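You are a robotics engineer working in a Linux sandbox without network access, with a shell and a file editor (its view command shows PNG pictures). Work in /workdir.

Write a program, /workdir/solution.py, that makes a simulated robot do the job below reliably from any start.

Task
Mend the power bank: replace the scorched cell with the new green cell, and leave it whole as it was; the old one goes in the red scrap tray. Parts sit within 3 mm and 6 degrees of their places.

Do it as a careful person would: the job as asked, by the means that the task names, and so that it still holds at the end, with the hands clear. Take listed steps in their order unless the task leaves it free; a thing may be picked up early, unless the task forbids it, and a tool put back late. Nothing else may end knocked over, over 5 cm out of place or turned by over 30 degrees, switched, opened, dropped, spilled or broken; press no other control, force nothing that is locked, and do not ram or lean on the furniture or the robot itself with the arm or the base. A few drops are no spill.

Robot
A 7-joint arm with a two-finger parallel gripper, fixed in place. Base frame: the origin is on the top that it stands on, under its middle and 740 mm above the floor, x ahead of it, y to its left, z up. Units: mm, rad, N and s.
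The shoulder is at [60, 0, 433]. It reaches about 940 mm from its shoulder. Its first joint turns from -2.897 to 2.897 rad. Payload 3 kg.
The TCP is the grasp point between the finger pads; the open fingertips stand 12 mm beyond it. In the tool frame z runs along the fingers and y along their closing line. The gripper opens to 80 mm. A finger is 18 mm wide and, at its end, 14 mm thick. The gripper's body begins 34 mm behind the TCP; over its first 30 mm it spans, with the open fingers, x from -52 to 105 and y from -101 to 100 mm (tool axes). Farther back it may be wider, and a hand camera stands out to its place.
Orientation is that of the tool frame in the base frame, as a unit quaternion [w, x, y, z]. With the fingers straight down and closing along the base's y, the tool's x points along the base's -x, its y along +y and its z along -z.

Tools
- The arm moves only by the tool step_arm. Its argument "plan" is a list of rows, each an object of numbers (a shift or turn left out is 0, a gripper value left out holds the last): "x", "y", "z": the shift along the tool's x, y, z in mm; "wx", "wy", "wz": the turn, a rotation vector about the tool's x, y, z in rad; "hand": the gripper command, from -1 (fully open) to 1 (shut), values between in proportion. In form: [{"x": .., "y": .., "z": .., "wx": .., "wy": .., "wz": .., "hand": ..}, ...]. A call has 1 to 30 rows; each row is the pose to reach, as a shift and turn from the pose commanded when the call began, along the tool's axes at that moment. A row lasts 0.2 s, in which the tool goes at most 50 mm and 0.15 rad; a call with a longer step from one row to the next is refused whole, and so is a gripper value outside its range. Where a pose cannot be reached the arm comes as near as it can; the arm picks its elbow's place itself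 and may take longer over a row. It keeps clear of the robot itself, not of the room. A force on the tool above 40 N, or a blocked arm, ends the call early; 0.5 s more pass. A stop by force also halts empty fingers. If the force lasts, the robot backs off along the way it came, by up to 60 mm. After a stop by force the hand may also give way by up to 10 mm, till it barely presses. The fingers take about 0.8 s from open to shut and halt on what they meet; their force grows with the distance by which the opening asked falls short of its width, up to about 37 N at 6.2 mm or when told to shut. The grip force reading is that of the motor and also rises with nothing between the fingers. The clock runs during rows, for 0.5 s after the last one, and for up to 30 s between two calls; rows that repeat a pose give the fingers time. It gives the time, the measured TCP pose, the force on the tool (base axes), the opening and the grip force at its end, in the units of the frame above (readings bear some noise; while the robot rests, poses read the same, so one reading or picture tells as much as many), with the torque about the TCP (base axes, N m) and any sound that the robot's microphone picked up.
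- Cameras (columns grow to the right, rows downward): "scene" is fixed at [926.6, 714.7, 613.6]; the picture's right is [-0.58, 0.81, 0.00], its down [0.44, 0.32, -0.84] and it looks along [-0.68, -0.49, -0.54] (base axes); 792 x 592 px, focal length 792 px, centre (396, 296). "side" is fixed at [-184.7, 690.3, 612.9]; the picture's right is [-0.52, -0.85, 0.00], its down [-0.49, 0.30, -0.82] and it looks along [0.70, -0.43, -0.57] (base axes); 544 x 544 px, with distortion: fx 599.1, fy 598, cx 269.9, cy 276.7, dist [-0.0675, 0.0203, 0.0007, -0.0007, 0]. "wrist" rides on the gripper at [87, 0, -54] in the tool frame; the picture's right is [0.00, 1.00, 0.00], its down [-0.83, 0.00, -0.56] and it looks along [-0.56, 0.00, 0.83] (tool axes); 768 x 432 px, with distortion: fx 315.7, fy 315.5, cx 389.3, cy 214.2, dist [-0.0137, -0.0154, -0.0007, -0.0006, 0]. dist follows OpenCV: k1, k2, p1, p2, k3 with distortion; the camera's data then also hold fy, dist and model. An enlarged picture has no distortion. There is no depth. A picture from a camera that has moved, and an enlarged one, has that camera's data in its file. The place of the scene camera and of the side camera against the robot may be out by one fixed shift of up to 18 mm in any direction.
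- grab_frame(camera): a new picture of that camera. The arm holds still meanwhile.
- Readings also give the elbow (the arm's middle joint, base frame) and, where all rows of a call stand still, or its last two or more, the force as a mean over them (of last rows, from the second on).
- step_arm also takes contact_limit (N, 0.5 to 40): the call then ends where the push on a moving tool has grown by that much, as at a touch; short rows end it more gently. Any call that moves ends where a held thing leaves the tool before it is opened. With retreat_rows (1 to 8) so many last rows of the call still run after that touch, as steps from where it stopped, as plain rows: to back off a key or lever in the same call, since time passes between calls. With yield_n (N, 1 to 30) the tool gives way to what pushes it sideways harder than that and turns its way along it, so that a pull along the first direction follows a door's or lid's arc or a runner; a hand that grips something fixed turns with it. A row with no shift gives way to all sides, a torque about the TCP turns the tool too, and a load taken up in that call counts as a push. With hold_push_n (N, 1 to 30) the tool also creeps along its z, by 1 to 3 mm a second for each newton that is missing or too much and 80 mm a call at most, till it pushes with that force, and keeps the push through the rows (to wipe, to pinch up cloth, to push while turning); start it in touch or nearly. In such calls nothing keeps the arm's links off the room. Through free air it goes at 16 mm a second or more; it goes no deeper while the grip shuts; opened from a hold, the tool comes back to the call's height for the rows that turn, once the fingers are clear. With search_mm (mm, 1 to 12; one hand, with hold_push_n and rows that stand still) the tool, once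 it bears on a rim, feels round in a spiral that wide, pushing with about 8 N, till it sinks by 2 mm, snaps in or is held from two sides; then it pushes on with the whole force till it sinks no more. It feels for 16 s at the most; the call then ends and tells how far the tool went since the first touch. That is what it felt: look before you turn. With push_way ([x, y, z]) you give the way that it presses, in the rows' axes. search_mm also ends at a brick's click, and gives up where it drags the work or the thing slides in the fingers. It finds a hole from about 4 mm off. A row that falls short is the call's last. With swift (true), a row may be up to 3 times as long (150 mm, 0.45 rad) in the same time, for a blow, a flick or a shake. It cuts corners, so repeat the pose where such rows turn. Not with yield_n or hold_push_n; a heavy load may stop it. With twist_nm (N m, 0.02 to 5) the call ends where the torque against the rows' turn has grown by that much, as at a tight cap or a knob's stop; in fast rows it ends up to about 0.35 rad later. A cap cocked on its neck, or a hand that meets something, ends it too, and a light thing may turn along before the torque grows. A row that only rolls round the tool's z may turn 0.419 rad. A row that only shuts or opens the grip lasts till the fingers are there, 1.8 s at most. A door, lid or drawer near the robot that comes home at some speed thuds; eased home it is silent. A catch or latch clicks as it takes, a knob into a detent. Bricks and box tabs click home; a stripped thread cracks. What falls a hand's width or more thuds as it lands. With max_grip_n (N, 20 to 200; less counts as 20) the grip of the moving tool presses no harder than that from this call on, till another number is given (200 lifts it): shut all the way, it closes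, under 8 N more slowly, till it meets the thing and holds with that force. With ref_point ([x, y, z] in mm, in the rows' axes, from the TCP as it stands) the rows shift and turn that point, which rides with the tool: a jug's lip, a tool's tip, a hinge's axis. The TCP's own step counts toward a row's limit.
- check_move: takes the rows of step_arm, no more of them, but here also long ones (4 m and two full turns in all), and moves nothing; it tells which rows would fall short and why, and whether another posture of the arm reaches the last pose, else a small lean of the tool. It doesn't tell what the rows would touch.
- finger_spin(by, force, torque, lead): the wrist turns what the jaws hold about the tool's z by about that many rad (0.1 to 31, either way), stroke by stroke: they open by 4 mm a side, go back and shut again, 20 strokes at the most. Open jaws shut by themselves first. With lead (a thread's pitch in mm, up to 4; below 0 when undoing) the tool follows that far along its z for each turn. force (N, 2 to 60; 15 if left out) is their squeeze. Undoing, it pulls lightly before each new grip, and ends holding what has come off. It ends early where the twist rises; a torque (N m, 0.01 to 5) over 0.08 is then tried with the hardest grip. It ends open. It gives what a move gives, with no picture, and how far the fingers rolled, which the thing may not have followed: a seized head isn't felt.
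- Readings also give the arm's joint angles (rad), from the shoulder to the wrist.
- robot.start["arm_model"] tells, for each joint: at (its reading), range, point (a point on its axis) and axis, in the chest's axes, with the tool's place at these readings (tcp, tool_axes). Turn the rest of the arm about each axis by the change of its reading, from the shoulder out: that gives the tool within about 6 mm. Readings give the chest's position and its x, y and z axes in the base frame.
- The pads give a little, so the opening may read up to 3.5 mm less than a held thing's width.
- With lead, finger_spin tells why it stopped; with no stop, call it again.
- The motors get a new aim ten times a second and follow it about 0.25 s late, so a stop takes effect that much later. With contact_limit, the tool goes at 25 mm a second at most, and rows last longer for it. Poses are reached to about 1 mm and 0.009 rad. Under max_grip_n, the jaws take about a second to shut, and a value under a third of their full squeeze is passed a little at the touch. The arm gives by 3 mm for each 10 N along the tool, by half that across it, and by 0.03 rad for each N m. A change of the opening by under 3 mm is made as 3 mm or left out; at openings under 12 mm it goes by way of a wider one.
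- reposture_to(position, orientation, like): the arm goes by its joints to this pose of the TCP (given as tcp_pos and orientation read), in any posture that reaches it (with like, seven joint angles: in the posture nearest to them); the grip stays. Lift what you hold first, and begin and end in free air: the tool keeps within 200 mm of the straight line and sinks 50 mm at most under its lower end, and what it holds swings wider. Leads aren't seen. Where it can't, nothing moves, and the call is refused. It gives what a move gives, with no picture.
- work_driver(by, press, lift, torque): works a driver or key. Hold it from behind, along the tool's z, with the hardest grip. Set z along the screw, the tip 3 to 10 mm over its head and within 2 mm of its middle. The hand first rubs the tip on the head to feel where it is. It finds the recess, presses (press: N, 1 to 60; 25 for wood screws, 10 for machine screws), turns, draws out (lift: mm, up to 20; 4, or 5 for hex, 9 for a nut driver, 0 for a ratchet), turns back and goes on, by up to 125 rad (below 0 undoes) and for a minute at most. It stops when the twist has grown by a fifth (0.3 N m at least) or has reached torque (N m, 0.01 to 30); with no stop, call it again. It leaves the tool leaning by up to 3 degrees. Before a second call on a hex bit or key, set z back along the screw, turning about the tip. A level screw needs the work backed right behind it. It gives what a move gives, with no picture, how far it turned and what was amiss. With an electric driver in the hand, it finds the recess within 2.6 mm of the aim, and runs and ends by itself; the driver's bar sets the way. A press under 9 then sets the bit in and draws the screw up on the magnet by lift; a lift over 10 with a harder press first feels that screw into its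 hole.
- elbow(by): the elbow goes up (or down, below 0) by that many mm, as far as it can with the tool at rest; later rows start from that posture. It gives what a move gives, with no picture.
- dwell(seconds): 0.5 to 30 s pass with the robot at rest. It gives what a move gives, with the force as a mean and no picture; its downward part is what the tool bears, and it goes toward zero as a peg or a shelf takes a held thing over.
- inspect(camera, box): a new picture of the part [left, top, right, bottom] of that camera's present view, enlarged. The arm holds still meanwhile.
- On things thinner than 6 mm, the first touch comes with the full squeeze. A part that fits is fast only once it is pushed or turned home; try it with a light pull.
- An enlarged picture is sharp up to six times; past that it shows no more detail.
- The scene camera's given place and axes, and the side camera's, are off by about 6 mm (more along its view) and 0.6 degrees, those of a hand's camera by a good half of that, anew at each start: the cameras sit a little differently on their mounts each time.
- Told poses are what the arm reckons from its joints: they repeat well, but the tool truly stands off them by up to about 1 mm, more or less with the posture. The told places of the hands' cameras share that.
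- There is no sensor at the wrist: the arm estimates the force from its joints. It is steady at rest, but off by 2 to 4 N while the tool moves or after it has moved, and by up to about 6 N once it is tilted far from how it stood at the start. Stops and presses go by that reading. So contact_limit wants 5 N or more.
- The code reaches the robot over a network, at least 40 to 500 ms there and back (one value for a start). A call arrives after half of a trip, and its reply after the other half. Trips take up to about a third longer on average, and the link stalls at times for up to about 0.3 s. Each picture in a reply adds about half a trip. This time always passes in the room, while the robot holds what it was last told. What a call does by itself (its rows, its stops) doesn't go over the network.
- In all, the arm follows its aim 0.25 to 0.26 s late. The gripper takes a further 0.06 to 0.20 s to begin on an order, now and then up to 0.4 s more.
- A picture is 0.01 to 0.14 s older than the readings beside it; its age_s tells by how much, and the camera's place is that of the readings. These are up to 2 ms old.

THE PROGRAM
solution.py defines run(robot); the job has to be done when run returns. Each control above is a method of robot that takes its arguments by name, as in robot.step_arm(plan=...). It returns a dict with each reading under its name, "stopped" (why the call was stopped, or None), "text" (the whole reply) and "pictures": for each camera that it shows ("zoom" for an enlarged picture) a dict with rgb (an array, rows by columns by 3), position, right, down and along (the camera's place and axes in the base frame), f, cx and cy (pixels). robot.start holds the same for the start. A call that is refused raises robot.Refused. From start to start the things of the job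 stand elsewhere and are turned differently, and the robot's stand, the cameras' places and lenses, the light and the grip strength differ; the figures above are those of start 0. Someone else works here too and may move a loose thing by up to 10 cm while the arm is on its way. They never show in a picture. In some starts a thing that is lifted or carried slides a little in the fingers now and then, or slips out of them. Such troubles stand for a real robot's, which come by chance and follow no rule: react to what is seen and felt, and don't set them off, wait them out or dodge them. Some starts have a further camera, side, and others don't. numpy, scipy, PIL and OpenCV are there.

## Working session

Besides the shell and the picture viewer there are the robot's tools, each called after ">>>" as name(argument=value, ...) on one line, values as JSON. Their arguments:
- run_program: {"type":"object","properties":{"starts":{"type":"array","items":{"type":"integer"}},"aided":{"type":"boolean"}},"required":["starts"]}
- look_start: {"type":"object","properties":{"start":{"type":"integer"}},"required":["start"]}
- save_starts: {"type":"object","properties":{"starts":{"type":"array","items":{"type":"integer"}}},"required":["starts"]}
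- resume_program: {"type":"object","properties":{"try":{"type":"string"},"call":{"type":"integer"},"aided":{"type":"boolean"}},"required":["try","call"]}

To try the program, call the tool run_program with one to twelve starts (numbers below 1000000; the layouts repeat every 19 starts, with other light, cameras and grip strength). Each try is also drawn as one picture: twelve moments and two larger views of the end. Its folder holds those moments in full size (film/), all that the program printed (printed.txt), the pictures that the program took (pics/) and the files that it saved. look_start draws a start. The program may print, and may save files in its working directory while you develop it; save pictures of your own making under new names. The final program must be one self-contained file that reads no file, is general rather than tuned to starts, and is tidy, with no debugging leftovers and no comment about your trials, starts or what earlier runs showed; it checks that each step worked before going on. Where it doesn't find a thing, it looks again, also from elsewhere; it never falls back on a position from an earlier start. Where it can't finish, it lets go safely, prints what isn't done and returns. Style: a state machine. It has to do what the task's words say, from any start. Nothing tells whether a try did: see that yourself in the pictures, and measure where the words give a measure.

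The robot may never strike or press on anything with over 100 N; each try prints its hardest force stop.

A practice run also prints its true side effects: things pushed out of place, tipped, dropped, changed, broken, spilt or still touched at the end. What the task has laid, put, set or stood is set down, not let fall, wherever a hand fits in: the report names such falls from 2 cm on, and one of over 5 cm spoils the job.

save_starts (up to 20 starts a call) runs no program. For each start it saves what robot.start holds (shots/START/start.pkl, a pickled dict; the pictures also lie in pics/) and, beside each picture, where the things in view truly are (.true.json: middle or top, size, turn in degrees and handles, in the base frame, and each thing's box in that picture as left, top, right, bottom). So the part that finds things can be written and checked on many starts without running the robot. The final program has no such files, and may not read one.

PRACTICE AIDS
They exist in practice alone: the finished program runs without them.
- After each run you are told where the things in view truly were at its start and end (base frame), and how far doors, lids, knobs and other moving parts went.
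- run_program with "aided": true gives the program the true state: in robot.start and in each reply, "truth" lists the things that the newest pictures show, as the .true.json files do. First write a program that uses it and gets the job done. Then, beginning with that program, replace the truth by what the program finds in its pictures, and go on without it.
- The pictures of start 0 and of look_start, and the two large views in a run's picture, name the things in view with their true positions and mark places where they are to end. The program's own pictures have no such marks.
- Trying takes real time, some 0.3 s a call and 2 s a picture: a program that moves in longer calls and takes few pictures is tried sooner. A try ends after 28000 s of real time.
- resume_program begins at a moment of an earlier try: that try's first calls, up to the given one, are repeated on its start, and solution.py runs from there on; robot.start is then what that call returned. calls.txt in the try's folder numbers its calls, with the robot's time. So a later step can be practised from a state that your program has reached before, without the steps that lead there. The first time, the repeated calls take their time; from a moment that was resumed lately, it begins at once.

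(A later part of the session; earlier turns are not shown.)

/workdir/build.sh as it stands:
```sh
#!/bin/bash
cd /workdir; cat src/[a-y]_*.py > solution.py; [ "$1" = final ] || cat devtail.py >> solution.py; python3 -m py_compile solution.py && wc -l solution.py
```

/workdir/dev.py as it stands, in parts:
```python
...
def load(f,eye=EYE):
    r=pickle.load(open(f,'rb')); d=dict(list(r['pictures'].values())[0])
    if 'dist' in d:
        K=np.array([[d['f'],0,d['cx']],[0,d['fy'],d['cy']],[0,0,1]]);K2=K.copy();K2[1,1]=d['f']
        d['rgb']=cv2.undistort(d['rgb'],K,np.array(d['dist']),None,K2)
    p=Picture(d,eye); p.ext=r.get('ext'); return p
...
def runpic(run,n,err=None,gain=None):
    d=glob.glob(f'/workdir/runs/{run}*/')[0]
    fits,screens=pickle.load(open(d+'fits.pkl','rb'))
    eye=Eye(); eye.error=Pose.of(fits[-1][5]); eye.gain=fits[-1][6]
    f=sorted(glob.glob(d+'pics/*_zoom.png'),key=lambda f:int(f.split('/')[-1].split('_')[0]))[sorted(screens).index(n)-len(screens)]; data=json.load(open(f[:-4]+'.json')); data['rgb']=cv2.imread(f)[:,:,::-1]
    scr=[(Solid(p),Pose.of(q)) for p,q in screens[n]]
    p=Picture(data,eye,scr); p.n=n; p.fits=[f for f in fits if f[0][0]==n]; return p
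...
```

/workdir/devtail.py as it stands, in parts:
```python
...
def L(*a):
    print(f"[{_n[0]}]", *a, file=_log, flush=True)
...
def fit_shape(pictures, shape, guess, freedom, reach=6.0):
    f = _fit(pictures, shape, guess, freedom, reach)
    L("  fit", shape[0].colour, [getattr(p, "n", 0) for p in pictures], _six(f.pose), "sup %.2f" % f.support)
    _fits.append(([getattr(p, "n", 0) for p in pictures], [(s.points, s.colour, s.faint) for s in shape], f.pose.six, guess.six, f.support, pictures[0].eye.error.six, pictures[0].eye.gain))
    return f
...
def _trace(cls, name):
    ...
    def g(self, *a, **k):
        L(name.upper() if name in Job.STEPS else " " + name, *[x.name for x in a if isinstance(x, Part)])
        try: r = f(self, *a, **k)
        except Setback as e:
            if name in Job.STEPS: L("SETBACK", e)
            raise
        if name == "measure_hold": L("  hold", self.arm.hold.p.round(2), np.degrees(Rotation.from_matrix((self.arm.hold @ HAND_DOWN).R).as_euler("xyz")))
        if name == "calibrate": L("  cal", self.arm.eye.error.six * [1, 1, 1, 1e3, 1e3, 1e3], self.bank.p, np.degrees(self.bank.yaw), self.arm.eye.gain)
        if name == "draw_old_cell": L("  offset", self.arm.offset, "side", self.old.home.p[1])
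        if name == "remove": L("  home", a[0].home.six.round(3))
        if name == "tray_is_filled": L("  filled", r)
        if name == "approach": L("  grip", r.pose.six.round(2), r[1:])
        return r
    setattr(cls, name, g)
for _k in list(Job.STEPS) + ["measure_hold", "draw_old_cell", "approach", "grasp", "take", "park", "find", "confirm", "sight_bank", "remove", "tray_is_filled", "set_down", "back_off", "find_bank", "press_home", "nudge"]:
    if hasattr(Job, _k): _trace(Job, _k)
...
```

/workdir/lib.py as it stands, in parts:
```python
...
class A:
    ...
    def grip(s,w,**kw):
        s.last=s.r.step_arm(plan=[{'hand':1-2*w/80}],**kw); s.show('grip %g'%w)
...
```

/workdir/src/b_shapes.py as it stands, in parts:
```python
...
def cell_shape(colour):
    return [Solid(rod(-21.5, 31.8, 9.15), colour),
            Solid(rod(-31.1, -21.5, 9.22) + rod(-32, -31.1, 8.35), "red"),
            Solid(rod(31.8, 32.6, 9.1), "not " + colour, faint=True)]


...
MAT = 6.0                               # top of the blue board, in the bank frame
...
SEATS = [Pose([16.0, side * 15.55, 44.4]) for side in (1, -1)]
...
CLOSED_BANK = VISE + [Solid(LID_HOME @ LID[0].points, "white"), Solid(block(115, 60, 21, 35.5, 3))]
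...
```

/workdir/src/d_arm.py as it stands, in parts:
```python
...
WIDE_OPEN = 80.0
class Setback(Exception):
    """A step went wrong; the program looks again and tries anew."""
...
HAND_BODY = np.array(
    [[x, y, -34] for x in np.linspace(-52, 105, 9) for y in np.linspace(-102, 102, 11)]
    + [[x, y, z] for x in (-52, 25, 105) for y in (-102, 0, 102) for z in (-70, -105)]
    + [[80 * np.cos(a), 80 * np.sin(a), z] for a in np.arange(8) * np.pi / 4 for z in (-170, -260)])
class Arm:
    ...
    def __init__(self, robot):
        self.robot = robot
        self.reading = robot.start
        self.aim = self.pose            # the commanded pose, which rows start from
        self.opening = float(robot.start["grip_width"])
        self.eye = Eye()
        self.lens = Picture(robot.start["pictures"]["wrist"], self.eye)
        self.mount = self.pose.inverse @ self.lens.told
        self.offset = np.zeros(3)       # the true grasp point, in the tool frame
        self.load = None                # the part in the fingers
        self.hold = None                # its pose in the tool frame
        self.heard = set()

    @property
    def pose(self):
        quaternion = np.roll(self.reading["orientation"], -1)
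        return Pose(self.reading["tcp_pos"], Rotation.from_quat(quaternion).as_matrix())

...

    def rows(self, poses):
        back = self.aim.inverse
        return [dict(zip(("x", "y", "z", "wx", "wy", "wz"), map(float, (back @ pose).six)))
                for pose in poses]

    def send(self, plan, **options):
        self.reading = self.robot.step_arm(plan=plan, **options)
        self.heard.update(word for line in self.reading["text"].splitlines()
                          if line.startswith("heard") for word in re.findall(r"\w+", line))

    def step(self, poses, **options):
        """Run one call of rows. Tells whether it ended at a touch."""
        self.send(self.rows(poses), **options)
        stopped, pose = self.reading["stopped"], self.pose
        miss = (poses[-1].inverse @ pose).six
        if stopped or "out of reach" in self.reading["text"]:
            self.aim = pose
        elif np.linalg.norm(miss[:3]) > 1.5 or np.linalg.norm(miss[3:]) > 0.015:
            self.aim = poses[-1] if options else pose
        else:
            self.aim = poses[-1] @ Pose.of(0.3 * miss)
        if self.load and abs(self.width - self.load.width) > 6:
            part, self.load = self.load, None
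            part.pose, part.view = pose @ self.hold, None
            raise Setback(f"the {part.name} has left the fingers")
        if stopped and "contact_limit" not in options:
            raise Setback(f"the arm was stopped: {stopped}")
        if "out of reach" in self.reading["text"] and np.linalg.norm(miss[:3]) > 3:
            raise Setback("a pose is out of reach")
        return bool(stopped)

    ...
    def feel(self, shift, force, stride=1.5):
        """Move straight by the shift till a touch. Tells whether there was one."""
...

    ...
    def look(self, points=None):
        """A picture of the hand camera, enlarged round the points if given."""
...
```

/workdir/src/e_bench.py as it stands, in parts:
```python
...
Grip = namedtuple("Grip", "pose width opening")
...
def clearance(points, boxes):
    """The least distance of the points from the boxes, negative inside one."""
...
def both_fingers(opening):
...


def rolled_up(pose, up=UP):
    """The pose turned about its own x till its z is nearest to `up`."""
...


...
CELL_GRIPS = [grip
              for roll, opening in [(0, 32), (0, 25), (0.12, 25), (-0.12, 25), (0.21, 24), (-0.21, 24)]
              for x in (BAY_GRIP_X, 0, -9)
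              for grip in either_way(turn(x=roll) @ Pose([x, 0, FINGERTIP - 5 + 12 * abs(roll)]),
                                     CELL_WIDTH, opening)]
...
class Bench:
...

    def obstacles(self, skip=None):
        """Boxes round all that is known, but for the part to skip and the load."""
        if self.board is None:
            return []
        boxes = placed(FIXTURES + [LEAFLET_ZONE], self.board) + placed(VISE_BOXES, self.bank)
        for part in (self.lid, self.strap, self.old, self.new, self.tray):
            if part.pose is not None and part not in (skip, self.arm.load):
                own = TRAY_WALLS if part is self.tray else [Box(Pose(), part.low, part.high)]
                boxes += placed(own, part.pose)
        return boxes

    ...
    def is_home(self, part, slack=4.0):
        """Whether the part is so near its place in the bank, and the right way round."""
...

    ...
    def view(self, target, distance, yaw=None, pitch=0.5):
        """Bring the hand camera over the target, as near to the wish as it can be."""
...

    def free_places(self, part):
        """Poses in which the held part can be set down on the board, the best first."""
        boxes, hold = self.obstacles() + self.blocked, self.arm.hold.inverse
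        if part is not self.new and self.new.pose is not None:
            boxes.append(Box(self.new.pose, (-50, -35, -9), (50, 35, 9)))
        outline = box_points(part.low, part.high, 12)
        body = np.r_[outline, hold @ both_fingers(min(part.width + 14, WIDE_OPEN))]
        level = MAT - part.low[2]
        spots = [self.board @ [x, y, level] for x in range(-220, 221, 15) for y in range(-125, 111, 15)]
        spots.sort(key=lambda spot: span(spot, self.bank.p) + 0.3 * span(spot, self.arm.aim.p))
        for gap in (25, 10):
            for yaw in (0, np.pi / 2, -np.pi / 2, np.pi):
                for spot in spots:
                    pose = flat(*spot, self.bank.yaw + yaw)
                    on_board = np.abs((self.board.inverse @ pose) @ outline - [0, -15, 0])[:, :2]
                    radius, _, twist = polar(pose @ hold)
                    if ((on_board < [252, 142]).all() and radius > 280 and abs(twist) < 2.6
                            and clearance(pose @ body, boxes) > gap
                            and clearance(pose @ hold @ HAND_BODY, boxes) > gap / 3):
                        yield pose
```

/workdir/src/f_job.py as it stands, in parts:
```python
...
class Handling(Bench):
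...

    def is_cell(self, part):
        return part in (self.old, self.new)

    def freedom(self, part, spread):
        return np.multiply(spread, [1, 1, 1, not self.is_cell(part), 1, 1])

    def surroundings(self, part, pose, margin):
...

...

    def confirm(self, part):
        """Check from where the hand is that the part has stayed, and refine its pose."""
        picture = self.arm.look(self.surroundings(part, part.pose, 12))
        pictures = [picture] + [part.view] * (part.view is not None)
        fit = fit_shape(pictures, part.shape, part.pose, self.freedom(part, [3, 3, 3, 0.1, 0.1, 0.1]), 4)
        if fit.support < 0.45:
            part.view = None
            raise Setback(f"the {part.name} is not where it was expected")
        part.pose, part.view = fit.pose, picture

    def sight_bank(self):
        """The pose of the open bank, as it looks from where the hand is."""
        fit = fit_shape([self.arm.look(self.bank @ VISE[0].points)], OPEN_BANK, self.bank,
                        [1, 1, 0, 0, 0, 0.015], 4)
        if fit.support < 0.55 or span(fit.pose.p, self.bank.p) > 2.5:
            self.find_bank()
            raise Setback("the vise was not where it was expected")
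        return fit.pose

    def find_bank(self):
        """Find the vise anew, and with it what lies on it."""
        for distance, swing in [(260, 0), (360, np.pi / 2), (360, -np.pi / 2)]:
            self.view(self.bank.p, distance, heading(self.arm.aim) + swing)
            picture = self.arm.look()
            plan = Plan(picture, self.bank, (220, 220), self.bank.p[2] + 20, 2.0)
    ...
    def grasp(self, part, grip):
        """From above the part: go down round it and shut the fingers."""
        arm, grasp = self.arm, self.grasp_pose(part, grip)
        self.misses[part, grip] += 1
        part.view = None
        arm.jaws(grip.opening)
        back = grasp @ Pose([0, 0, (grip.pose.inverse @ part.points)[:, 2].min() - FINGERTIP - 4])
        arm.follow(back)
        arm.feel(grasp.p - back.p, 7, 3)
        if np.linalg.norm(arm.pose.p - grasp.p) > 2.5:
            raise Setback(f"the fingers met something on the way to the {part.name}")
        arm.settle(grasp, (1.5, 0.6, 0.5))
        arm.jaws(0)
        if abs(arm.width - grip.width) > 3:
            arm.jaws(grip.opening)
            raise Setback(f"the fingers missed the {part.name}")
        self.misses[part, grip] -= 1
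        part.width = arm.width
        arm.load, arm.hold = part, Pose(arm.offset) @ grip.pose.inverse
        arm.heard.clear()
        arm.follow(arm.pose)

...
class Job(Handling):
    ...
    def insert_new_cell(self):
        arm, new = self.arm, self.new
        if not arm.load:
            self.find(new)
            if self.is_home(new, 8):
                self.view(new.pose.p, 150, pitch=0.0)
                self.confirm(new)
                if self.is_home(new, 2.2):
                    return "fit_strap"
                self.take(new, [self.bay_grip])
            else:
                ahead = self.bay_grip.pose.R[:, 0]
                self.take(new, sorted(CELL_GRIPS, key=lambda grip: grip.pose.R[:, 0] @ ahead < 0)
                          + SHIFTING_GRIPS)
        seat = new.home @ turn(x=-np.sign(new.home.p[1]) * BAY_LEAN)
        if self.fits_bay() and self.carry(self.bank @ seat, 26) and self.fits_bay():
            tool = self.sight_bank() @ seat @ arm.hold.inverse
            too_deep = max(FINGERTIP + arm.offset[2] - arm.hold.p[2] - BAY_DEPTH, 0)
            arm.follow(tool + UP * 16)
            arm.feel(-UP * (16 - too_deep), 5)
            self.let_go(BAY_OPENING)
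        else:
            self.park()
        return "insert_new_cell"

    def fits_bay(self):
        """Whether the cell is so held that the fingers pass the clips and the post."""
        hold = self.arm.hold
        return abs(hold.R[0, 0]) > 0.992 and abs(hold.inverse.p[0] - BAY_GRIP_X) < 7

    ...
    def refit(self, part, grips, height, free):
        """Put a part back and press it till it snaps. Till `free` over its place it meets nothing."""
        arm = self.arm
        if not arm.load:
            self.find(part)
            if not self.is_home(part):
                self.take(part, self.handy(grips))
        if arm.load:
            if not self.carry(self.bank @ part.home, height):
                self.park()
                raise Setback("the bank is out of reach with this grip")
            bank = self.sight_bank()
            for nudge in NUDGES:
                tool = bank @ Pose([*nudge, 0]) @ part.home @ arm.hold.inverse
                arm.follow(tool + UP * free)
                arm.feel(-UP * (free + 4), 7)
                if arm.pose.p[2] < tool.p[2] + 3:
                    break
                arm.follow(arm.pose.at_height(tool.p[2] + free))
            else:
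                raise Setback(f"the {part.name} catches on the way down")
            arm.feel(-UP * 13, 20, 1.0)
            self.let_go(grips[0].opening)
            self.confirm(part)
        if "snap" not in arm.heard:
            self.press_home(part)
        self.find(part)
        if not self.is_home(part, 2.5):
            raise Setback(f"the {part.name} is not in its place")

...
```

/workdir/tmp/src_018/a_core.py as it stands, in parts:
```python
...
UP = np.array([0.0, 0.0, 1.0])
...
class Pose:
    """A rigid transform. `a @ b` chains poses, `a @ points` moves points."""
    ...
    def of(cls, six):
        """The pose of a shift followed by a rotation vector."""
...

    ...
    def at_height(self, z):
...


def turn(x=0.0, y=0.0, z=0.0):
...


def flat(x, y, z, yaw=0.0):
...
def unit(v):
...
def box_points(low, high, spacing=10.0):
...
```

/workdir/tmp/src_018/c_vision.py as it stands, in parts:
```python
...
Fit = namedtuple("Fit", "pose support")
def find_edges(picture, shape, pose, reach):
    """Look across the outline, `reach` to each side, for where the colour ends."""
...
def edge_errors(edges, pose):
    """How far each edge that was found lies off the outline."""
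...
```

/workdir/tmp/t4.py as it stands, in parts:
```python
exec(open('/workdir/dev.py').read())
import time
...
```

View /workdir/runs/019_start0/film.png

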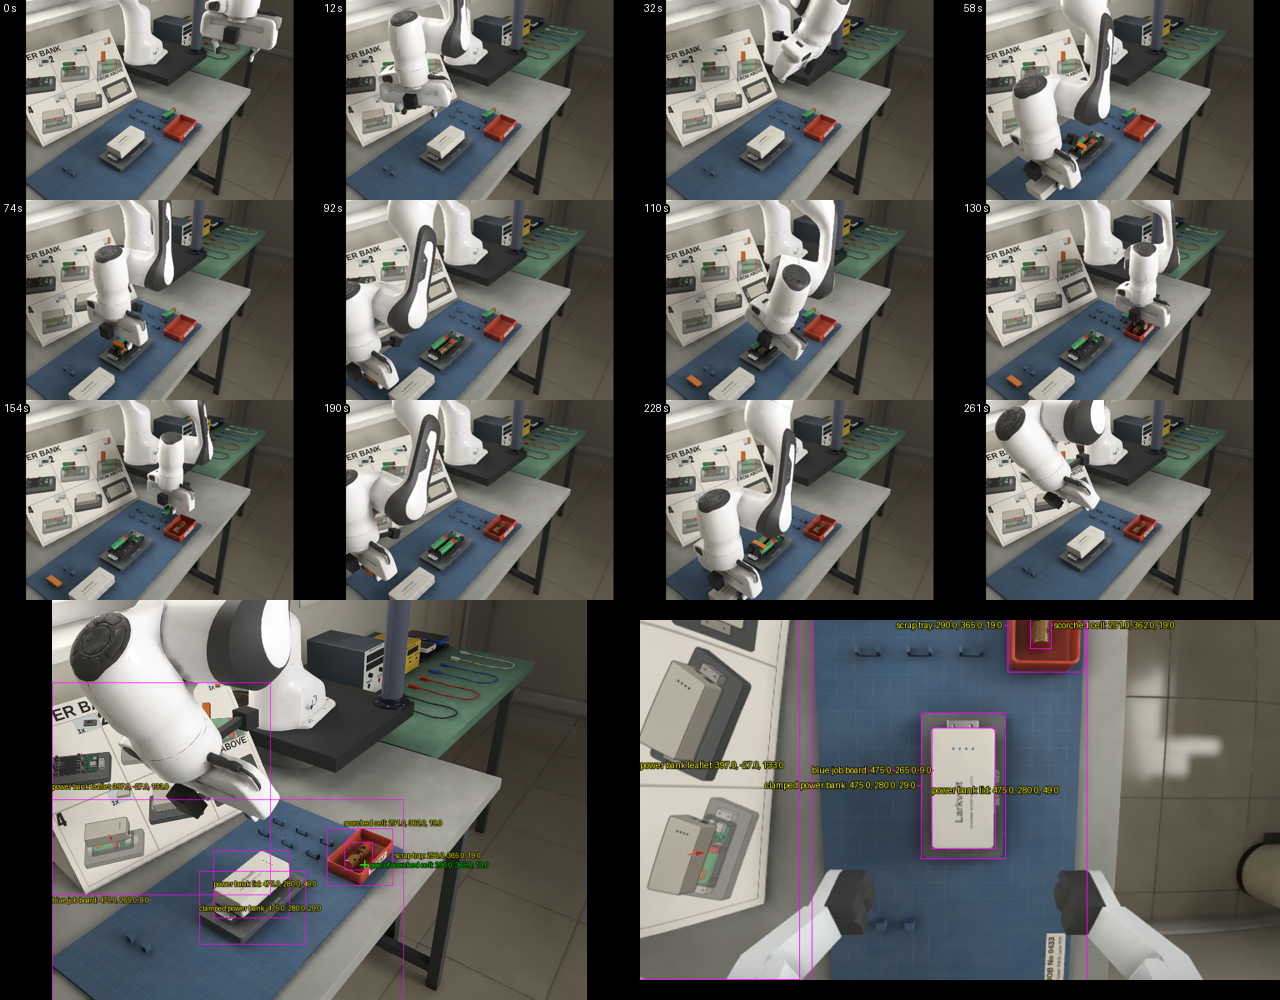

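```bash
cd /workdir && awk '/INSERT_NEW_CELL/{c++} c>=1' runs/019_start4/log.txt | grep -v "   step.*w [0-9.]* $" | cut -c1-200 | head -90
```

```text
[116] INSERT_NEW_CELL
[116]  find new cell
[119]   fit green [119] [-216.84, -59.09, 13.73, 0.02, 0.32, -110.82] sup 0.97
[119]  take new cell
[119]  approach new cell
[121]   grip [ 0.    0.    8.   -2.22  2.22  0.  ] (64.0, 74.0)
[121]  confirm new cell
[122]   fit green [122, 119] [-216.9, -59.19, 14.51, 0.02, 0.02, -110.85] sup 0.97
[122]  grasp new cell
[130]  measure_hold
[131]    TRUTH {'green cell': ([304.0, -61.0, 53.0], 24.0, 0)}
[131]   fit green [131] [-215.84, -58.98, 51.65, -0.06, 0.18, -110.64] sup 0.98
[131]   hold [-1.47 -1.2   9.85] [ 0.    0.09 89.92]
[131]  park
[133]  measure_hold
[134]    TRUTH {'green cell': ([432.0, -202.0, 53.0], 135.0, 0)}
[134]   fit green [134] [-26.08, -66.82, 52.43, 0.11, 0.13, 0.09] sup 0.85
[134]   hold [ 0.03 -0.01  9.28] [ 0.    0.18 89.78]
[134]  set_down
[137]    step 10 {'contact_limit': 5} t 176.7 [433.8, -201.5, 23.3] F [-0.3, 0.6, 1.0] T [-0.07, -0.01, 0.08] w 64.4 ["stopped in row 6: the force on the tool changed by as much as was asked; the comm
[140] INSERT_NEW_CELL
[140]  find new cell
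[143]    TRUTH {'green cell': ([434.0, -202.0, 15.0], 135.0, 0)}
[143]   fit green [143] [-25.35, -65.21, 14.11, 0.11, 0.1, -0.12] sup 0.97
[143]  take new cell
[143]  approach new cell
[146]   grip [-0.   -2.74  7.51 -2.03 -2.03 -0.36] (64.0, 74.0)
[146]  confirm new cell
[147]   fit green [147, 143] [-24.65, -65.45, 16.89, 0.11, -0.46, -0.03] sup 0.58
[147]  grasp new cell
[155]  measure_hold
[156]    TRUTH {'green cell': ([436.0, -203.0, 52.0], 135.0, 2)}
[156]   fit green [156] [-23.24, -66.62, 50.54, -0.12, -0.48, 0.55] sup 0.97
[156]   hold [-2.64 -0.18 11.77] [  0.     0.36 -90.47]
[156]  park
[158]    step 7  t 206.8 [430.5, -218.2, 67.8] F [1.5, 1.3, 0.5] T [-0.23, 0.05, 0.02] w 0.0 ['stopped in row 4: the held thing left the tool; the commanded pose is now the measured one']
[158] SETBACK the new cell has left the fingers
[158]  back_off
[159] INSERT_NEW_CELL
[159]  find new cell
[162]    TRUTH {'green cell': ([430.0, -200.0, 15.0], 136.0, 2)}
[162]   fit green [162] [-15.64, -75.37, 56.78, 10.43, -0.37, 0.91] sup 0.12
[163]   fit green [163] [-29.28, -67.65, 16.02, -0.03, 0.94, 0.94] sup 0.99
[163]   fit green [163] [22.69, -12.23, 15.75, 0.02, 2.23, -3.84] sup 0.33
[163]   fit green [163] [-19.15, -67.42, 16.26, 0.07, -1.85, -179.15] sup 0.75
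[163]  take new cell
[163]  approach new cell
[165]   grip [-0.   -2.74  7.51 -2.03 -2.03 -0.36] (64.0, 74.0)
[165]  confirm new cell
[166]   fit green [166, 162] [-29.15, -67.82, 15.69, -0.04, 1.95, 0.78] sup 0.69
[166]  grasp new cell
[174]  measure_hold
[175]    TRUTH {'green cell': ([431.0, -201.0, 52.0], 136.0, 1)}
[175]   fit green [175] [-28.06, -68.94, 50.87, 0.04, 0.2, 0.53] sup 0.98
[175]   hold [-1.37 -0.07 10.94] [  0.    -1.76 -90.59]
[175]  park
[178]  measure_hold
[179]    TRUTH {'green cell': ([411.0, -204.0, 53.0], -45.0, 19)}
[179]   fit green [179] [-39.75, -82.73, 52.49, 0.2, -0.22, 179.89] sup 0.94
[179]   hold [ 1.26 -0.14 10.82] [  0.    -1.88 -90.76]
[179]  set_down
[182]    step 10 {'contact_limit': 5} t 245.5 [414.0, -201.1, 24.8] F [0.3, 1.3, 0.3] T [-0.25, 0.09, -0.02] w 64.4 ["stopped in row 7: the force on the tool changed by as much as was asked; the comma
[185] INSERT_NEW_CELL
[185]  find new cell
[188]    TRUTH {'green cell': ([413.0, -202.0, 15.0], -45.0, 16)}
[188]   fit green [188] [-40.04, -80.04, 14.33, 0.02, -0.18, -179.94] sup 0.97
[188]  take new cell
[188]  approach new cell
[190]   grip [ 2.74  0.    7.51 -0.   -2.79 -0.  ] (17.0, 27.0)
[190]  confirm new cell
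[191]   fit green [191, 188] [-40.11, -80.65, 15.78, 0.02, 2.12, -179.99] sup 0.87
[191]  grasp new cell
[199]  measure_hold
[200]    TRUTH {'green cell': ([412.0, -203.0, 51.0], -45.0, 17)}
[200]   fit green [200] [-40.96, -83.17, 50.09, 0.4, 0.41, -179.79] sup 0.96
[200]   hold [-1.08  1.02 11.25] [ -0.   -21.84  -0.29]
[200]  park
[202]  measure_hold
[203]    TRUTH {'green cell': ([402.0, -235.0, 53.0], -135.0, 18)}
[203]   fit green [203] [-23.94, -111.34, 51.98, -0.1, -0.04, 90.04] sup 0.97
[203]   hold [ 0.15 -0.32 11.63] [  0.   -22.1   -0.03]
[203]  set_down
[206]    step 10 {'contact_limit': 5} t 284.1 [406.0, -230.1, 24.1] F [-0.3, 1.1, 1.1] T [-0.2, 0.01, 0.11] w 17.3 ["stopped in row 8: the force on the tool changed by as much as was asked; the comman
[209] INSERT_NEW_CELL
[209]  find new cell
[212]    TRUTH {'green cell': ([403.0, -233.0, 15.0], -135.0, 17)}
[212]   fit green [212] [-25.29, -110.21, 13.78, -0.12, -0.26, 90.05] sup 1.00
[212]  take new cell
[212]  approach new cell
[214]   grip [ 2.74  0.    7.51 -0.   -2.79 -0.  ] (17.0, 27.0)
```

```bash
cd /workdir && for s in 0 1 2; do echo == $s; grep "home\|heard\|filled" runs/019_start$s/log.txt | cut -c1-150; done;  awk '/FIT_LID/{c++} c>=1' runs/019_start1/log.txt | awk '/sight_bank/{c++} c>=1' | cut -c1-180 | head -30
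```

```text
== 0
[43]    step 8  t 52.2 [475.5, 279.5, 65.0] F [-1.1, -0.8, 0.2] T [-0.04, -0.18, -0.03] w 58.6 ['heard: pop']
[56]   home [-0.58  0.14 63.23 -0.   -0.   -0.  ]
[71]    step 8  t 82.8 [506.9, 279.4, 75.9] F [1.3, 0.9, 0.9] T [-0.1, 0.08, -0.03] w 47.0 ['heard: pop']
[84]   home [30.48  0.31 60.53  0.    0.01  0.  ]
[116]  tray_is_filled
[116]   filled True
[176]  press_home strap
[181]    step 22 {'contact_limit': 28} t 214.6 [506.1, 280.0, 73.1] F [-2.0, -1.0, 0.7] T [-0.02, -0.26, -0.12] w 0.0 ['heard: snap', "stopped in row 
[207]    step 13 {'contact_limit': 20} t 248.1 [475.7, 279.8, 53.7] F [0.9, -1.1, 0.3] T [-0.02, 0.06, 0.02] w 58.6 ['heard: snap', "stopped in row 9:
[217]  tray_is_filled
[217]   filled True
== 1
[40]    step 1  t 40.8 [497.5, -172.7, 52.4] F [1.6, 1.1, 0.1] T [-0.01, -0.01, 0.13] w 58.5 ['heard: pop']
[56]   home [-0.06 -0.24 63.02  0.   -0.    0.  ]
[68]    step 1  t 66.1 [519.6, -194.8, 63.1] F [0.6, 0.3, 0.3] T [0.05, 0.13, 0.15] w 47.2 ['heard: pop']
[84]   home [29.88 -0.47 60.75  0.01  0.01  0.01]
[116]  tray_is_filled
[116]   filled True
[226]    step 13 {'contact_limit': 20} t 238.2 [519.8, -194.1, 63.7] F [0.6, 0.0, -0.1] T [-0.06, -0.11, -0.04] w 47.2 ['heard: snap', "stopped in row
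[255]    step 13 {'contact_limit': 20} t 268.6 [498.1, -172.7, 53.6] F [0.8, -1.7, 0.5] T [0.17, 0.06, 0.01] w 58.5 ['heard: snap', "stopped in row 9:
[265]  tray_is_filled
[265]   filled True
== 2
[40]    step 1  t 40.7 [425.1, 279.4, 52.8] F [2.6, 5.2, -1.1] T [-0.01, 0.03, -0.01] w 58.5 ['heard: pop']
[56]   home [-1.23 -0.29 62.8  -0.   -0.    0.  ]
[68]    step 1  t 65.9 [456.2, 279.6, 63.7] F [1.3, 0.4, 0.1] T [0.27, 0.04, -0.08] w 47.2 ['heard: pop']
[84]   home [30.82 -0.1  60.37  0.01  0.01  0.  ]
[116]  tray_is_filled
[116]   filled True
[170]    step 13 {'contact_limit': 20} t 174.6 [456.5, 279.9, 64.5] F [1.6, 3.2, 0.0] T [-0.16, 0.0, 0.03] w 47.2 ['heard: snap', "stopped in row 10: 
[199]    step 13 {'contact_limit': 20} t 204.7 [425.4, 279.8, 53.9] F [1.5, 1.6, 0.6] T [0.2, 0.06, -0.13] w 58.5 ['heard: snap', "stopped in row 9: t
[209]  tray_is_filled
[209]   filled True
[251]  sight_bank
[252]   fit not blue [252] [-0.38, 0.7, 0.0, 0.0, 0.0, 0.51] sup 0.94
[253]    step 2  t 262.1 [498.1, -172.2, 75.9] F [0.3, 0.6, -0.1] T [-0.07, -0.01, 0.07] w 58.5 
[254]    step 18 {'contact_limit': 7} t 266.2 [498.3, -172.8, 54.8] F [-0.5, -1.2, 1.3] T [0.18, 0.09, -0.05] w 58.5 ["stopped in row 18: the force on the tool changed by as much a
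[255]    step 13 {'contact_limit': 20} t 268.6 [498.1, -172.7, 53.6] F [0.8, -1.7, 0.5] T [0.17, 0.06, 0.01] w 58.5 ['heard: snap', "stopped in row 9: the force on the tool changed
[256]    step 1  t 269.4 [498.1, -172.7, 53.6] F [1.1, 1.6, -0.3] T [-0.03, 0.13, -0.16] w 58.5 
[257]    step 1  t 270.4 [497.9, -172.8, 53.6] F [0.2, -0.2, 0.0] T [0.03, -0.03, 0.09] w 73.5 
[258]    step 3  t 271.5 [497.9, -173.0, 98.7] F [0.6, 0.4, -0.5] T [0.0, 0.11, 0.1] w 73.5 
[258]  confirm lid
[259]    TRUTH {'power bank lid': ([499.0, -173.0, 49.0], 135.0, 0)}
[259]   fit white [259] [-0.51, 0.36, 62.81, -0.06, -0.07, 0.35] sup 0.97
[259]  find lid
[261]    step 5  t 273.3 [521.4, -196.5, 160.2] F [-0.2, 1.3, 0.1] T [0.01, 0.03, 0.23] w 73.5 
[262]   fit white [262] [-0.31, 0.21, 62.91, -0.0, -0.0, 0.4] sup 0.98
[262] FINAL_CHECK
[262]  find scrap tray
[264]    step 7  t 275.6 [450.2, -5.7, 104.7] F [0.5, 1.8, 0.0] T [-0.12, 0.0, 0.18] w 73.5 
[265]   fit red [265] [-184.97, 84.95, 5.82, -0.1, -0.61, -0.04] sup 1.00
[265]  tray_is_filled
[265]   fit not red [265] [-184.95, 81.82, 17.86, -0.0, 1.36, -0.15] sup 0.83
[265]   filled True
[265]  find lid
[267]    step 7  t 277.8 [521.1, -196.4, 160.2] F [0.7, 2.0, 0.4] T [-0.22, 0.14, 0.24] w 73.5 
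[268]   fit white [268] [0.08, -0.23, 62.93, -0.09, 0.12, 0.4] sup 0.99
[269]    step 3  t 279.1 [521.2, -196.2, 220.3] F [-0.1, 1.3, -0.6] T [-0.04, 0.03, 0.16] w 73.5 
```

```bash
cd /workdir && for r in runs/018_start[0-35] runs/019_start*; do echo $r $(grep "  cal " $r/log.txt | cut -d' ' -f4- | cut -c1-75) $(grep -m1 "  offset" $r/log.txt| cut -d' ' -f4-); done; cat > tmp/t5.py <<'EOF'
exec(open('/workdir/dev.py').read())
for run in ['019_start0','019_start1','019_start2','019_start4']:
    d=glob.glob(f'/workdir/runs/{run}*/')[0]
    fits,screens=pickle.load(open(d+'fits.pkl','rb'))
    f=[f for f in fits if len(f[0])==7][-1]; ns=f[0]
    P=[runpic(run,n) for n in ns]; eye=P[0].eye
    for p in P: p.eye=eye
    g=Pose.of(f[2]); e0=eye.error
    for FR,G in [([8,8,6,0,0,.05,5,5,5,.01,.01,.01],g),([8,8,0,0,0,.05,5,5,5,.01,.01,.01],g.at_height(0))]:
        eye.error=e0; fit=Fit(G,0)
        for reach in (6,2): fit=fit_shape(P,CLOSED_BANK,fit.pose,FR,reach)
        er=edge_errors([e for p in P for e in find_edges(p,CLOSED_BANK,fit.pose,1.5)],fit.pose)
        print(run,fit.pose.p.round(2),np.degrees(fit.pose.yaw).round(2),round(fit.support,2),(eye.error.six*[1,1,1,1e3,1e3,1e3]).round(1),np.median(np.abs(er)).round(3))
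        if run=='019_start4':
            for ns2 in ([119],[122],[122,119],[143],[147],[147,143]):
                Q=[runpic(run,n) for n in ns2]
                for q in Q: q.eye=eye
                ff=Q[0].fits[0]; x=fit_shape(Q,cell_shape('green'),Pose.of(ff[2]),[3,3,3,0,.1,.1],4); print('    ',ns2,x.pose.p,round(x.support,2))
EOF
python3 tmp/t5.py;  grep -v "   step" runs/019_start1/log.txt | grep -c check;  grep -v "   step" runs/019_start1/log.txt | grep -B3 -A1 check | cut -c1-150 | sed -n '1,12p'
```

```text
runs/018_start0 cal [-0.34 2.34 -2.2 0.51 3.67 -6.4 ] [475.59 280.46 0.04] 0.00703240 offset [0. 1.23 0.32] side 15.55
runs/018_start1 cal [-2.2 -0.97 5.56 -5. -1.07 -0.45] [ 497.03 -173.05 -0.69] -45.011 offset [ 0. -0.67 1.5 ] side 15.55
runs/018_start2 cal [ 5.02 -0.11 -3.21 5.93 2.13 -4.41] [425.12 278.57 -0.63] -0.0596210 offset [ 0. -1.05 1.91] side 15.55
runs/018_start3 cal [-1.34 -2.37 -4.57 -0.03 -1.28 -0.46] [473.92 180.77 -0.09] -0.0876908 offset [0. 0.8 0.14] side 15.55
runs/018_start5 cal [-2.59 3.1 5.28 -0.7 -2.01 -3.71] [476.06 280.73 1.43] 0.08057063 offset [ 0. 0.6 -0.52] side 15.55
runs/019_start0 cal [-0.47 2.1 -1.86 -0.58 4.04 -5.36] [475.58 280.62 -0.35] -0.0337835 offset [0. 0.89 0.72] side 15.55
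runs/019_start1 cal [-2.45 -0.76 5.26 -3.84 0.1 -0.56] [ 496.99 -173.1 -0.53] -44.990 offset [ 0. -1. 1.37] side 15.55
runs/019_start2 cal [ 5.04 0.53 -3.28 8.02 2.43 -5.46] [425. 278.72 -0.38] -0.0247344 offset [ 0. -0.89 1.31] side 15.55
runs/019_start4 cal [-3.98 3.06 1.26 7.43 2.98 -1.35] [ 498.47 -173.65 -0.6 ] -44.943 offset [ 0. -1.31 1.46] side 15.55
019_start0 [475.58 280.62  -0.35] -0.03 0.96 [-0.5  2.1 -1.9 -0.6  4.  -5.4] 0.083
019_start0 [475.59 280.62   0.  ] -0.0 0.96 [-0.4  2.4 -2.1  0.6  3.7 -5.9] 0.096
019_start1 [ 496.99 -173.1    -0.53] -44.99 0.94 [-2.5 -0.8  5.3 -3.8  0.1 -0.6] 0.077
019_start1 [ 496.98 -173.11    0.  ] -44.94 0.93 [-2.4 -0.3  4.8 -2.2  0.2 -1.5] 0.1
019_start2 [425.   278.72  -0.38] -0.02 0.89 [ 5.   0.5 -3.3  8.   2.4 -5.5] 0.159
019_start2 [424.99 278.72   0.  ] 0.01 0.94 [ 5.1  0.9 -3.6  9.2  2.3 -5.9] 0.163
019_start4 [ 498.47 -173.65   -0.6 ] -44.94 0.94 [-4.   3.1  1.3  7.4  3.  -1.4] 0.126
     [119] [303.246 -62.293  13.146] 0.97
     [122] [303.314 -62.588  13.587] 0.97
     [122, 119] [303.126 -62.323  13.906] 0.97
     [143] [ 434.454 -201.893   13.502] 0.97
     [147] [ 433.499 -203.139   13.244] 0.96
     [147, 143] [ 434.79  -202.564   16.307] 0.59
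019_start4 [ 498.41 -173.62    0.  ] -44.87 0.94 [-4.   3.3  0.8  7.7  3.2 -2.6] 0.147
     [119] [303.401 -62.398  13.606] 0.97
     [122] [303.329 -62.521  14.085] 0.97
     [122, 119] [303.287 -62.42   14.181] 0.97
     [143] [ 434.563 -201.74    13.961] 0.97
     [147] [ 433.442 -203.256   13.726] 0.96
     [147, 143] [ 434.967 -202.558   17.378] 0.56
8
[156]    TRUTH {'green cell': ([689.0, -224.0, 52.0], -45.0, 2)}
[156]   fit green [156] [170.79, 98.37, 51.66, 0.19, -0.23, -179.83] sup 0.83
[156]   hold [-3.93  1.07  7.99] [-0.   -0.06 -0.21]
[157]    check would fall short: row 7, 8, 9 (row 7: joint 7 at its end (1 is at the shoulder); short by 7.0 mm and 1.361 rad; another posture of the 
[158]    check would fall short: row 7, 8, 9 (row 7: joint 7 at its end (1 is at the shoulder); short by 7.0 mm and 1.361 rad; another posture of the 
[158]  park
[159]    check would fall short: row 6, 7 (row 6: joint 7 at its end (1 is at the shoulder); short by 7.0 mm and 1.03 rad; another posture of the arm 
[160]    check would fall short: row 7, 8 (row 7: joint 7 at its end (1 is at the shoulder); short by 7.0 mm and 1.03 rad; another posture of the arm 
[161]    check would fall short: row 7 (row 7: joint 7 at its end (1 is at the shoulder); short by 10.0 mm and 1.152 rad; another posture of the arm r
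[162]    check would fall short: row 7 (row 7: joint 7 at its end (1 is at the shoulder); short by 10.0 mm and 1.152 rad; another posture of the arm r
[164]  measure_hold
--
```

```bash
cd /workdir && awk '/INSERT_NEW_CELL/{c++} c>=1' runs/019_start1/log.txt | grep -v "   step" | cut -c1-170 | head -64; grep "grip \[" runs/019_start1/log.txt
```

```text
[116] INSERT_NEW_CELL
[116]  find new cell
[119]   fit green [119] [-233.12, -58.01, 14.21, 0.06, -0.15, 62.62] sup 1.00
[119]  take new cell
[119]  approach new cell
[121]   grip [ 0.    0.    8.   -2.22 -2.22 -0.  ] (64.0, 74.0)
[121]  confirm new cell
[122]   fit green [122, 119] [-233.1, -57.95, 14.5, 0.06, -0.04, 62.62] sup 0.97
[122]  grasp new cell
[130]  measure_hold
[131]    TRUTH {'green cell': ([292.0, -49.0, 52.0], -162.0, 0)}
[131]   fit green [131] [-233.66, -57.5, 51.72, 0.14, -0.07, 62.72] sup 0.98
[131]   hold [ 0.15 -1.13  9.01] [  0.     0.11 -90.07]
[131]  park
[134]  measure_hold
[135]    TRUTH {'green cell': ([688.0, -221.0, 53.0], -45.0, 0)}
[135]   fit green [135] [167.82, 99.7, 52.72, -0.04, 0.11, -179.96] sup 0.98
[135]   hold [0.84 0.76 9.11] [  0.     0.21 -90.38]
[135]  set_down
[141] INSERT_NEW_CELL
[141]  find new cell
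[144]    TRUTH {'green cell': ([690.0, -222.0, 15.0], -45.0, 0)}
[144]   fit green [144] [170.05, 100.12, 14.7, -0.04, -0.02, 179.66] sup 0.96
[144]  take new cell
[144]  approach new cell
[146]   grip [-4.    0.    7.    0.    3.14  0.  ] (17.0, 32)
[146]  confirm new cell
[147]   fit green [147, 144] [170.16, 100.22, 13.95, -0.04, -0.21, 179.63] sup 0.96
[147]  grasp new cell
[155]  measure_hold
[156]    TRUTH {'green cell': ([689.0, -224.0, 52.0], -45.0, 2)}
[156]   fit green [156] [170.79, 98.37, 51.66, 0.19, -0.23, -179.83] sup 0.83
[156]   hold [-3.93  1.07  7.99] [-0.   -0.06 -0.21]
[157]    check would fall short: row 7, 8, 9 (row 7: joint 7 at its end (1 is at the shoulder); short by 7.0 mm and 1.361 rad; another posture of the arm reaches the
[158]    check would fall short: row 7, 8, 9 (row 7: joint 7 at its end (1 is at the shoulder); short by 7.0 mm and 1.361 rad; another posture of the arm reaches the
[158]  park
[159]    check would fall short: row 6, 7 (row 6: joint 7 at its end (1 is at the shoulder); short by 7.0 mm and 1.03 rad; another posture of the arm reaches the las
[160]    check would fall short: row 7, 8 (row 7: joint 7 at its end (1 is at the shoulder); short by 7.0 mm and 1.03 rad; another posture of the arm reaches the las
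[161]    check would fall short: row 7 (row 7: joint 7 at its end (1 is at the shoulder); short by 10.0 mm and 1.152 rad; another posture of the arm reaches the last
[162]    check would fall short: row 7 (row 7: joint 7 at its end (1 is at the shoulder); short by 10.0 mm and 1.152 rad; another posture of the arm reaches the last
[164]  measure_hold
[165]    TRUTH {'green cell': ([519.0, -309.0, 53.0], -135.0, 3)}
[165]   fit green [165] [110.41, -81.85, 51.94, 0.06, -0.23, 90.25] sup 0.75
[165]   hold [-2.29  0.87  7.99] [ 0.   -0.08 -0.13]
[165]  set_down
[171] INSERT_NEW_CELL
[171]  find new cell
[174]    TRUTH {'green cell': ([520.0, -309.0, 15.0], -135.0, 2)}
[174]   fit green [174] [111.39, -80.55, 14.11, 0.11, -0.36, 90.33] sup 1.00
[174]  take new cell
[174]  approach new cell
[176]   grip [0.   0.   7.   0.   3.14 0.  ] (17.0, 32)
[176]  confirm new cell
[177]   fit green [177, 174] [111.33, -80.55, 14.41, 0.11, -0.19, 90.31] sup 0.97
[177]  grasp new cell
[185]  measure_hold
[186]    TRUTH {'green cell': ([518.0, -308.0, 52.0], -135.0, 0)}
[186]   fit green [186] [109.21, -81.32, 51.11, 0.11, -0.15, 90.34] sup 0.74
[186]   hold [0.55 0.93 8.52] [ 0.   -0.11  0.04]
[189]  measure_hold
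[190]    TRUTH {'green cell': ([521.0, -175.0, 71.0], 135.0, 22)}
[190]   fit green [190] [16.36, 14.62, 70.69, -22.08, -0.01, -0.1] sup 0.75
[190]   hold [ 0.91 -0.37  8.72] [0.   0.07 0.15]
[190]  sight_bank
[34]   grip [  0.     0.   -10.     0.     3.14   0.  ] (58.6, 74)
[62]   grip [0.   0.   3.6  0.   3.14 0.  ] (47.0, 60)
[89]   grip [-4.    3.48  8.62 -0.    3.08 -0.6 ] (17.0, 22.5)
[121]   grip [ 0.    0.    8.   -2.22 -2.22 -0.  ] (64.0, 74.0)
[146]   grip [-4.    0.    7.    0.    3.14  0.  ] (17.0, 32)
[176]   grip [0.   0.   7.   0.   3.14 0.  ] (17.0, 32)
[209]   grip [0.   0.   3.6  0.   3.14 0.  ] (47.0, 60)
[238]   grip [  0.     0.   -10.     0.     3.14   0.  ] (58.6, 74)
```

```bash
cd /workdir && cat >> dev.py <<'EOF'
EOF
cat > ed.py <<'EOF'
def sub(f,a,b):
    f='/workdir/'+f; s=open(f).read(); assert s.count(a)==1,(f,a,s.count(a)); open(f,'w').write(s.replace(a,b))
def between(f,a,b,new):
    f='/workdir/'+f; s=open(f).read(); i=s.index(a); j=s.index(b,i) if b else len(s); open(f,'w').write(s[:i]+new+s[j:])
A,B,V,D,E,J,T='src/a_core.py','src/b_shapes.py','src/c_vision.py','src/d_arm.py','src/e_bench.py','src/f_job.py','devtail.py'
EOF
python3 - <<'EOF'
exec(open('/workdir/ed.py').read())
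between(D,'    def rows(self','    def step(self','''    def rows(self, poses):
        """The plan for the poses. Its turns run on smoothly past a half turn."""
        back, last, plan = self.aim.inverse, np.zeros(3), []
        for pose in poses:
            six = (back @ pose).six
            if np.linalg.norm(six[3:] - last) > np.pi:
                six[3:] -= 2 * np.pi * unit(six[3:])
            last = six[3:]
            plan.append(dict(zip(("x", "y", "z", "wx", "wy", "wz"), map(float, six))))
        return plan

    def send(self, plan, **options):
        self.reading = self.robot.step_arm(plan=plan, **options)
        for line in self.reading["text"].splitlines():
            if line.startswith("heard"):
                for sound in re.findall(r"snap|pop", line):
                    self.snapped = sound == "snap"

''')
sub(D,'        self.heard = set()\n','        self.snapped = False            # whether a catch was last heard to close\n')
sub(J,'arm.heard.clear()','arm.snapped = False')
sub(J,'if "snap" not in arm.heard:','if not arm.snapped:')
sub(J,'arm.feel(-UP * 13, 20, 1.0)','arm.feel(-UP * 15, 24, 1.0)')
sub(E,'''    def free_places(self, part):
        """Poses in which the held part can be set down on the board, the best first."""
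        boxes, hold = self.obstacles() + self.blocked, self.arm.hold.inverse
''','''    def free_places(self, part):
        """Poses in which the held part can be set down on the board, the best first."""
        boxes, hold = self.obstacles() + self.blocked, self.arm.hold.inverse
        grips = [Grip(hold, part.width, min(part.width + 14, WIDE_OPEN))]
        if self.is_cell(part):
            grips += CELL_GRIPS[:2]     # leave room to take it up again for the bank
''')
sub(E,'''        body = np.r_[outline, hold @ both_fingers(min(part.width + 14, WIDE_OPEN))]
''','''        body = np.concatenate([outline] + [grip.pose @ both_fingers(grip.opening) for grip in grips])
        hand = np.concatenate([grip.pose @ HAND_BODY for grip in grips])
''')
sub(E,'clearance(pose @ hold @ HAND_BODY, boxes) > gap / 3','clearance(pose @ hand, boxes) > max(gap / 3, 5)')
sub(E,'''    def obstacles(self''','''    def is_cell(self, part):
        return part in (self.old, self.new)

    def obstacles(self''')
sub(J,'''    def is_cell(self, part):
        return part in (self.old, self.new)

''','')
between(J,'    def confirm(','    def sight_bank','''    def confirm(self, part):
        """Check from where the hand is that the part has stayed, and refine its pose."""
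        picture = self.arm.look(self.surroundings(part, part.pose, 12))
        level = self.levelled(part)
        if level:
            fit = fit_shape([picture], part.shape, level, [3, 3, 0, 0, 0, 0.1], 4)
        else:
            fit = fit_shape([picture] + [part.view] * (part.view is not None), part.shape, part.pose,
                            self.freedom(part, [3, 3, 3, 0.1, 0.1, 0.1]), 4)
        if fit.support < 0.45:
            part.view = None
            raise Setback(f"the {part.name} is not where it was expected")
        part.pose, part.view = fit.pose, picture

    def levelled(self, part):
        """The part's pose made exact, if it lies flat on the board or in its place."""
        pose = rolled_up(part.pose) if self.is_cell(part) else part.pose
        heights = [MAT - part.low[2]] + ([part.home.p[2]] if part.home else [])
        for z in self.bank.p[2] + np.array(heights):
            if abs(pose.p[2] - z) < 2.5 and pose.tilt < 0.05:
                return flat(*pose.p[:2], z, pose.yaw)
        return None

''')
sub(J,'''                self.view(new.pose.p, 150, pitch=0.0)
                self.confirm(new)
                if self.is_home(new, 2.2):
                    return "fit_strap"
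''','''                if self.cells_match():
                    return "fit_strap"
''')
sub(J,'''    def fits_bay(self):''','''    def cells_match(self):
        """Whether the new cell lies as the sound one does, seen from aslant."""
        new = self.new
        self.view(new.pose.p, 130, pitch=0.0)
        picture = self.arm.look(self.bank @ box_points((-25, -32, 35), (55, 32, 55), 100))
        ends = np.array([[-30, 0, 0], [30, 0, 0]])
        errors = {}
        for seat in SEATS:
            fit = fit_shape([picture], new.shape, self.bank @ seat, [3, 3, 3, 0, 0.1, 0.1], 5)
            errors[seat] = fit.pose @ ends - (self.bank @ seat) @ ends
            if fit.support < 0.5:
                return False
        return np.linalg.norm(np.subtract(*errors.values()), axis=1).max() < 2.5

    def fits_bay(self):''')
sub(T,'"tray_is_filled",','"tray_is_filled", "cells_match",')
sub(T,'''if name == "tray_is_filled": L("  filled", r)''','''if name in ("tray_is_filled", "cells_match"): L("  " + name + " ->", r)''')
EOF
./build.sh; cp solution.py tmp/sol_020.py
```

```text
1489 solution.py
```

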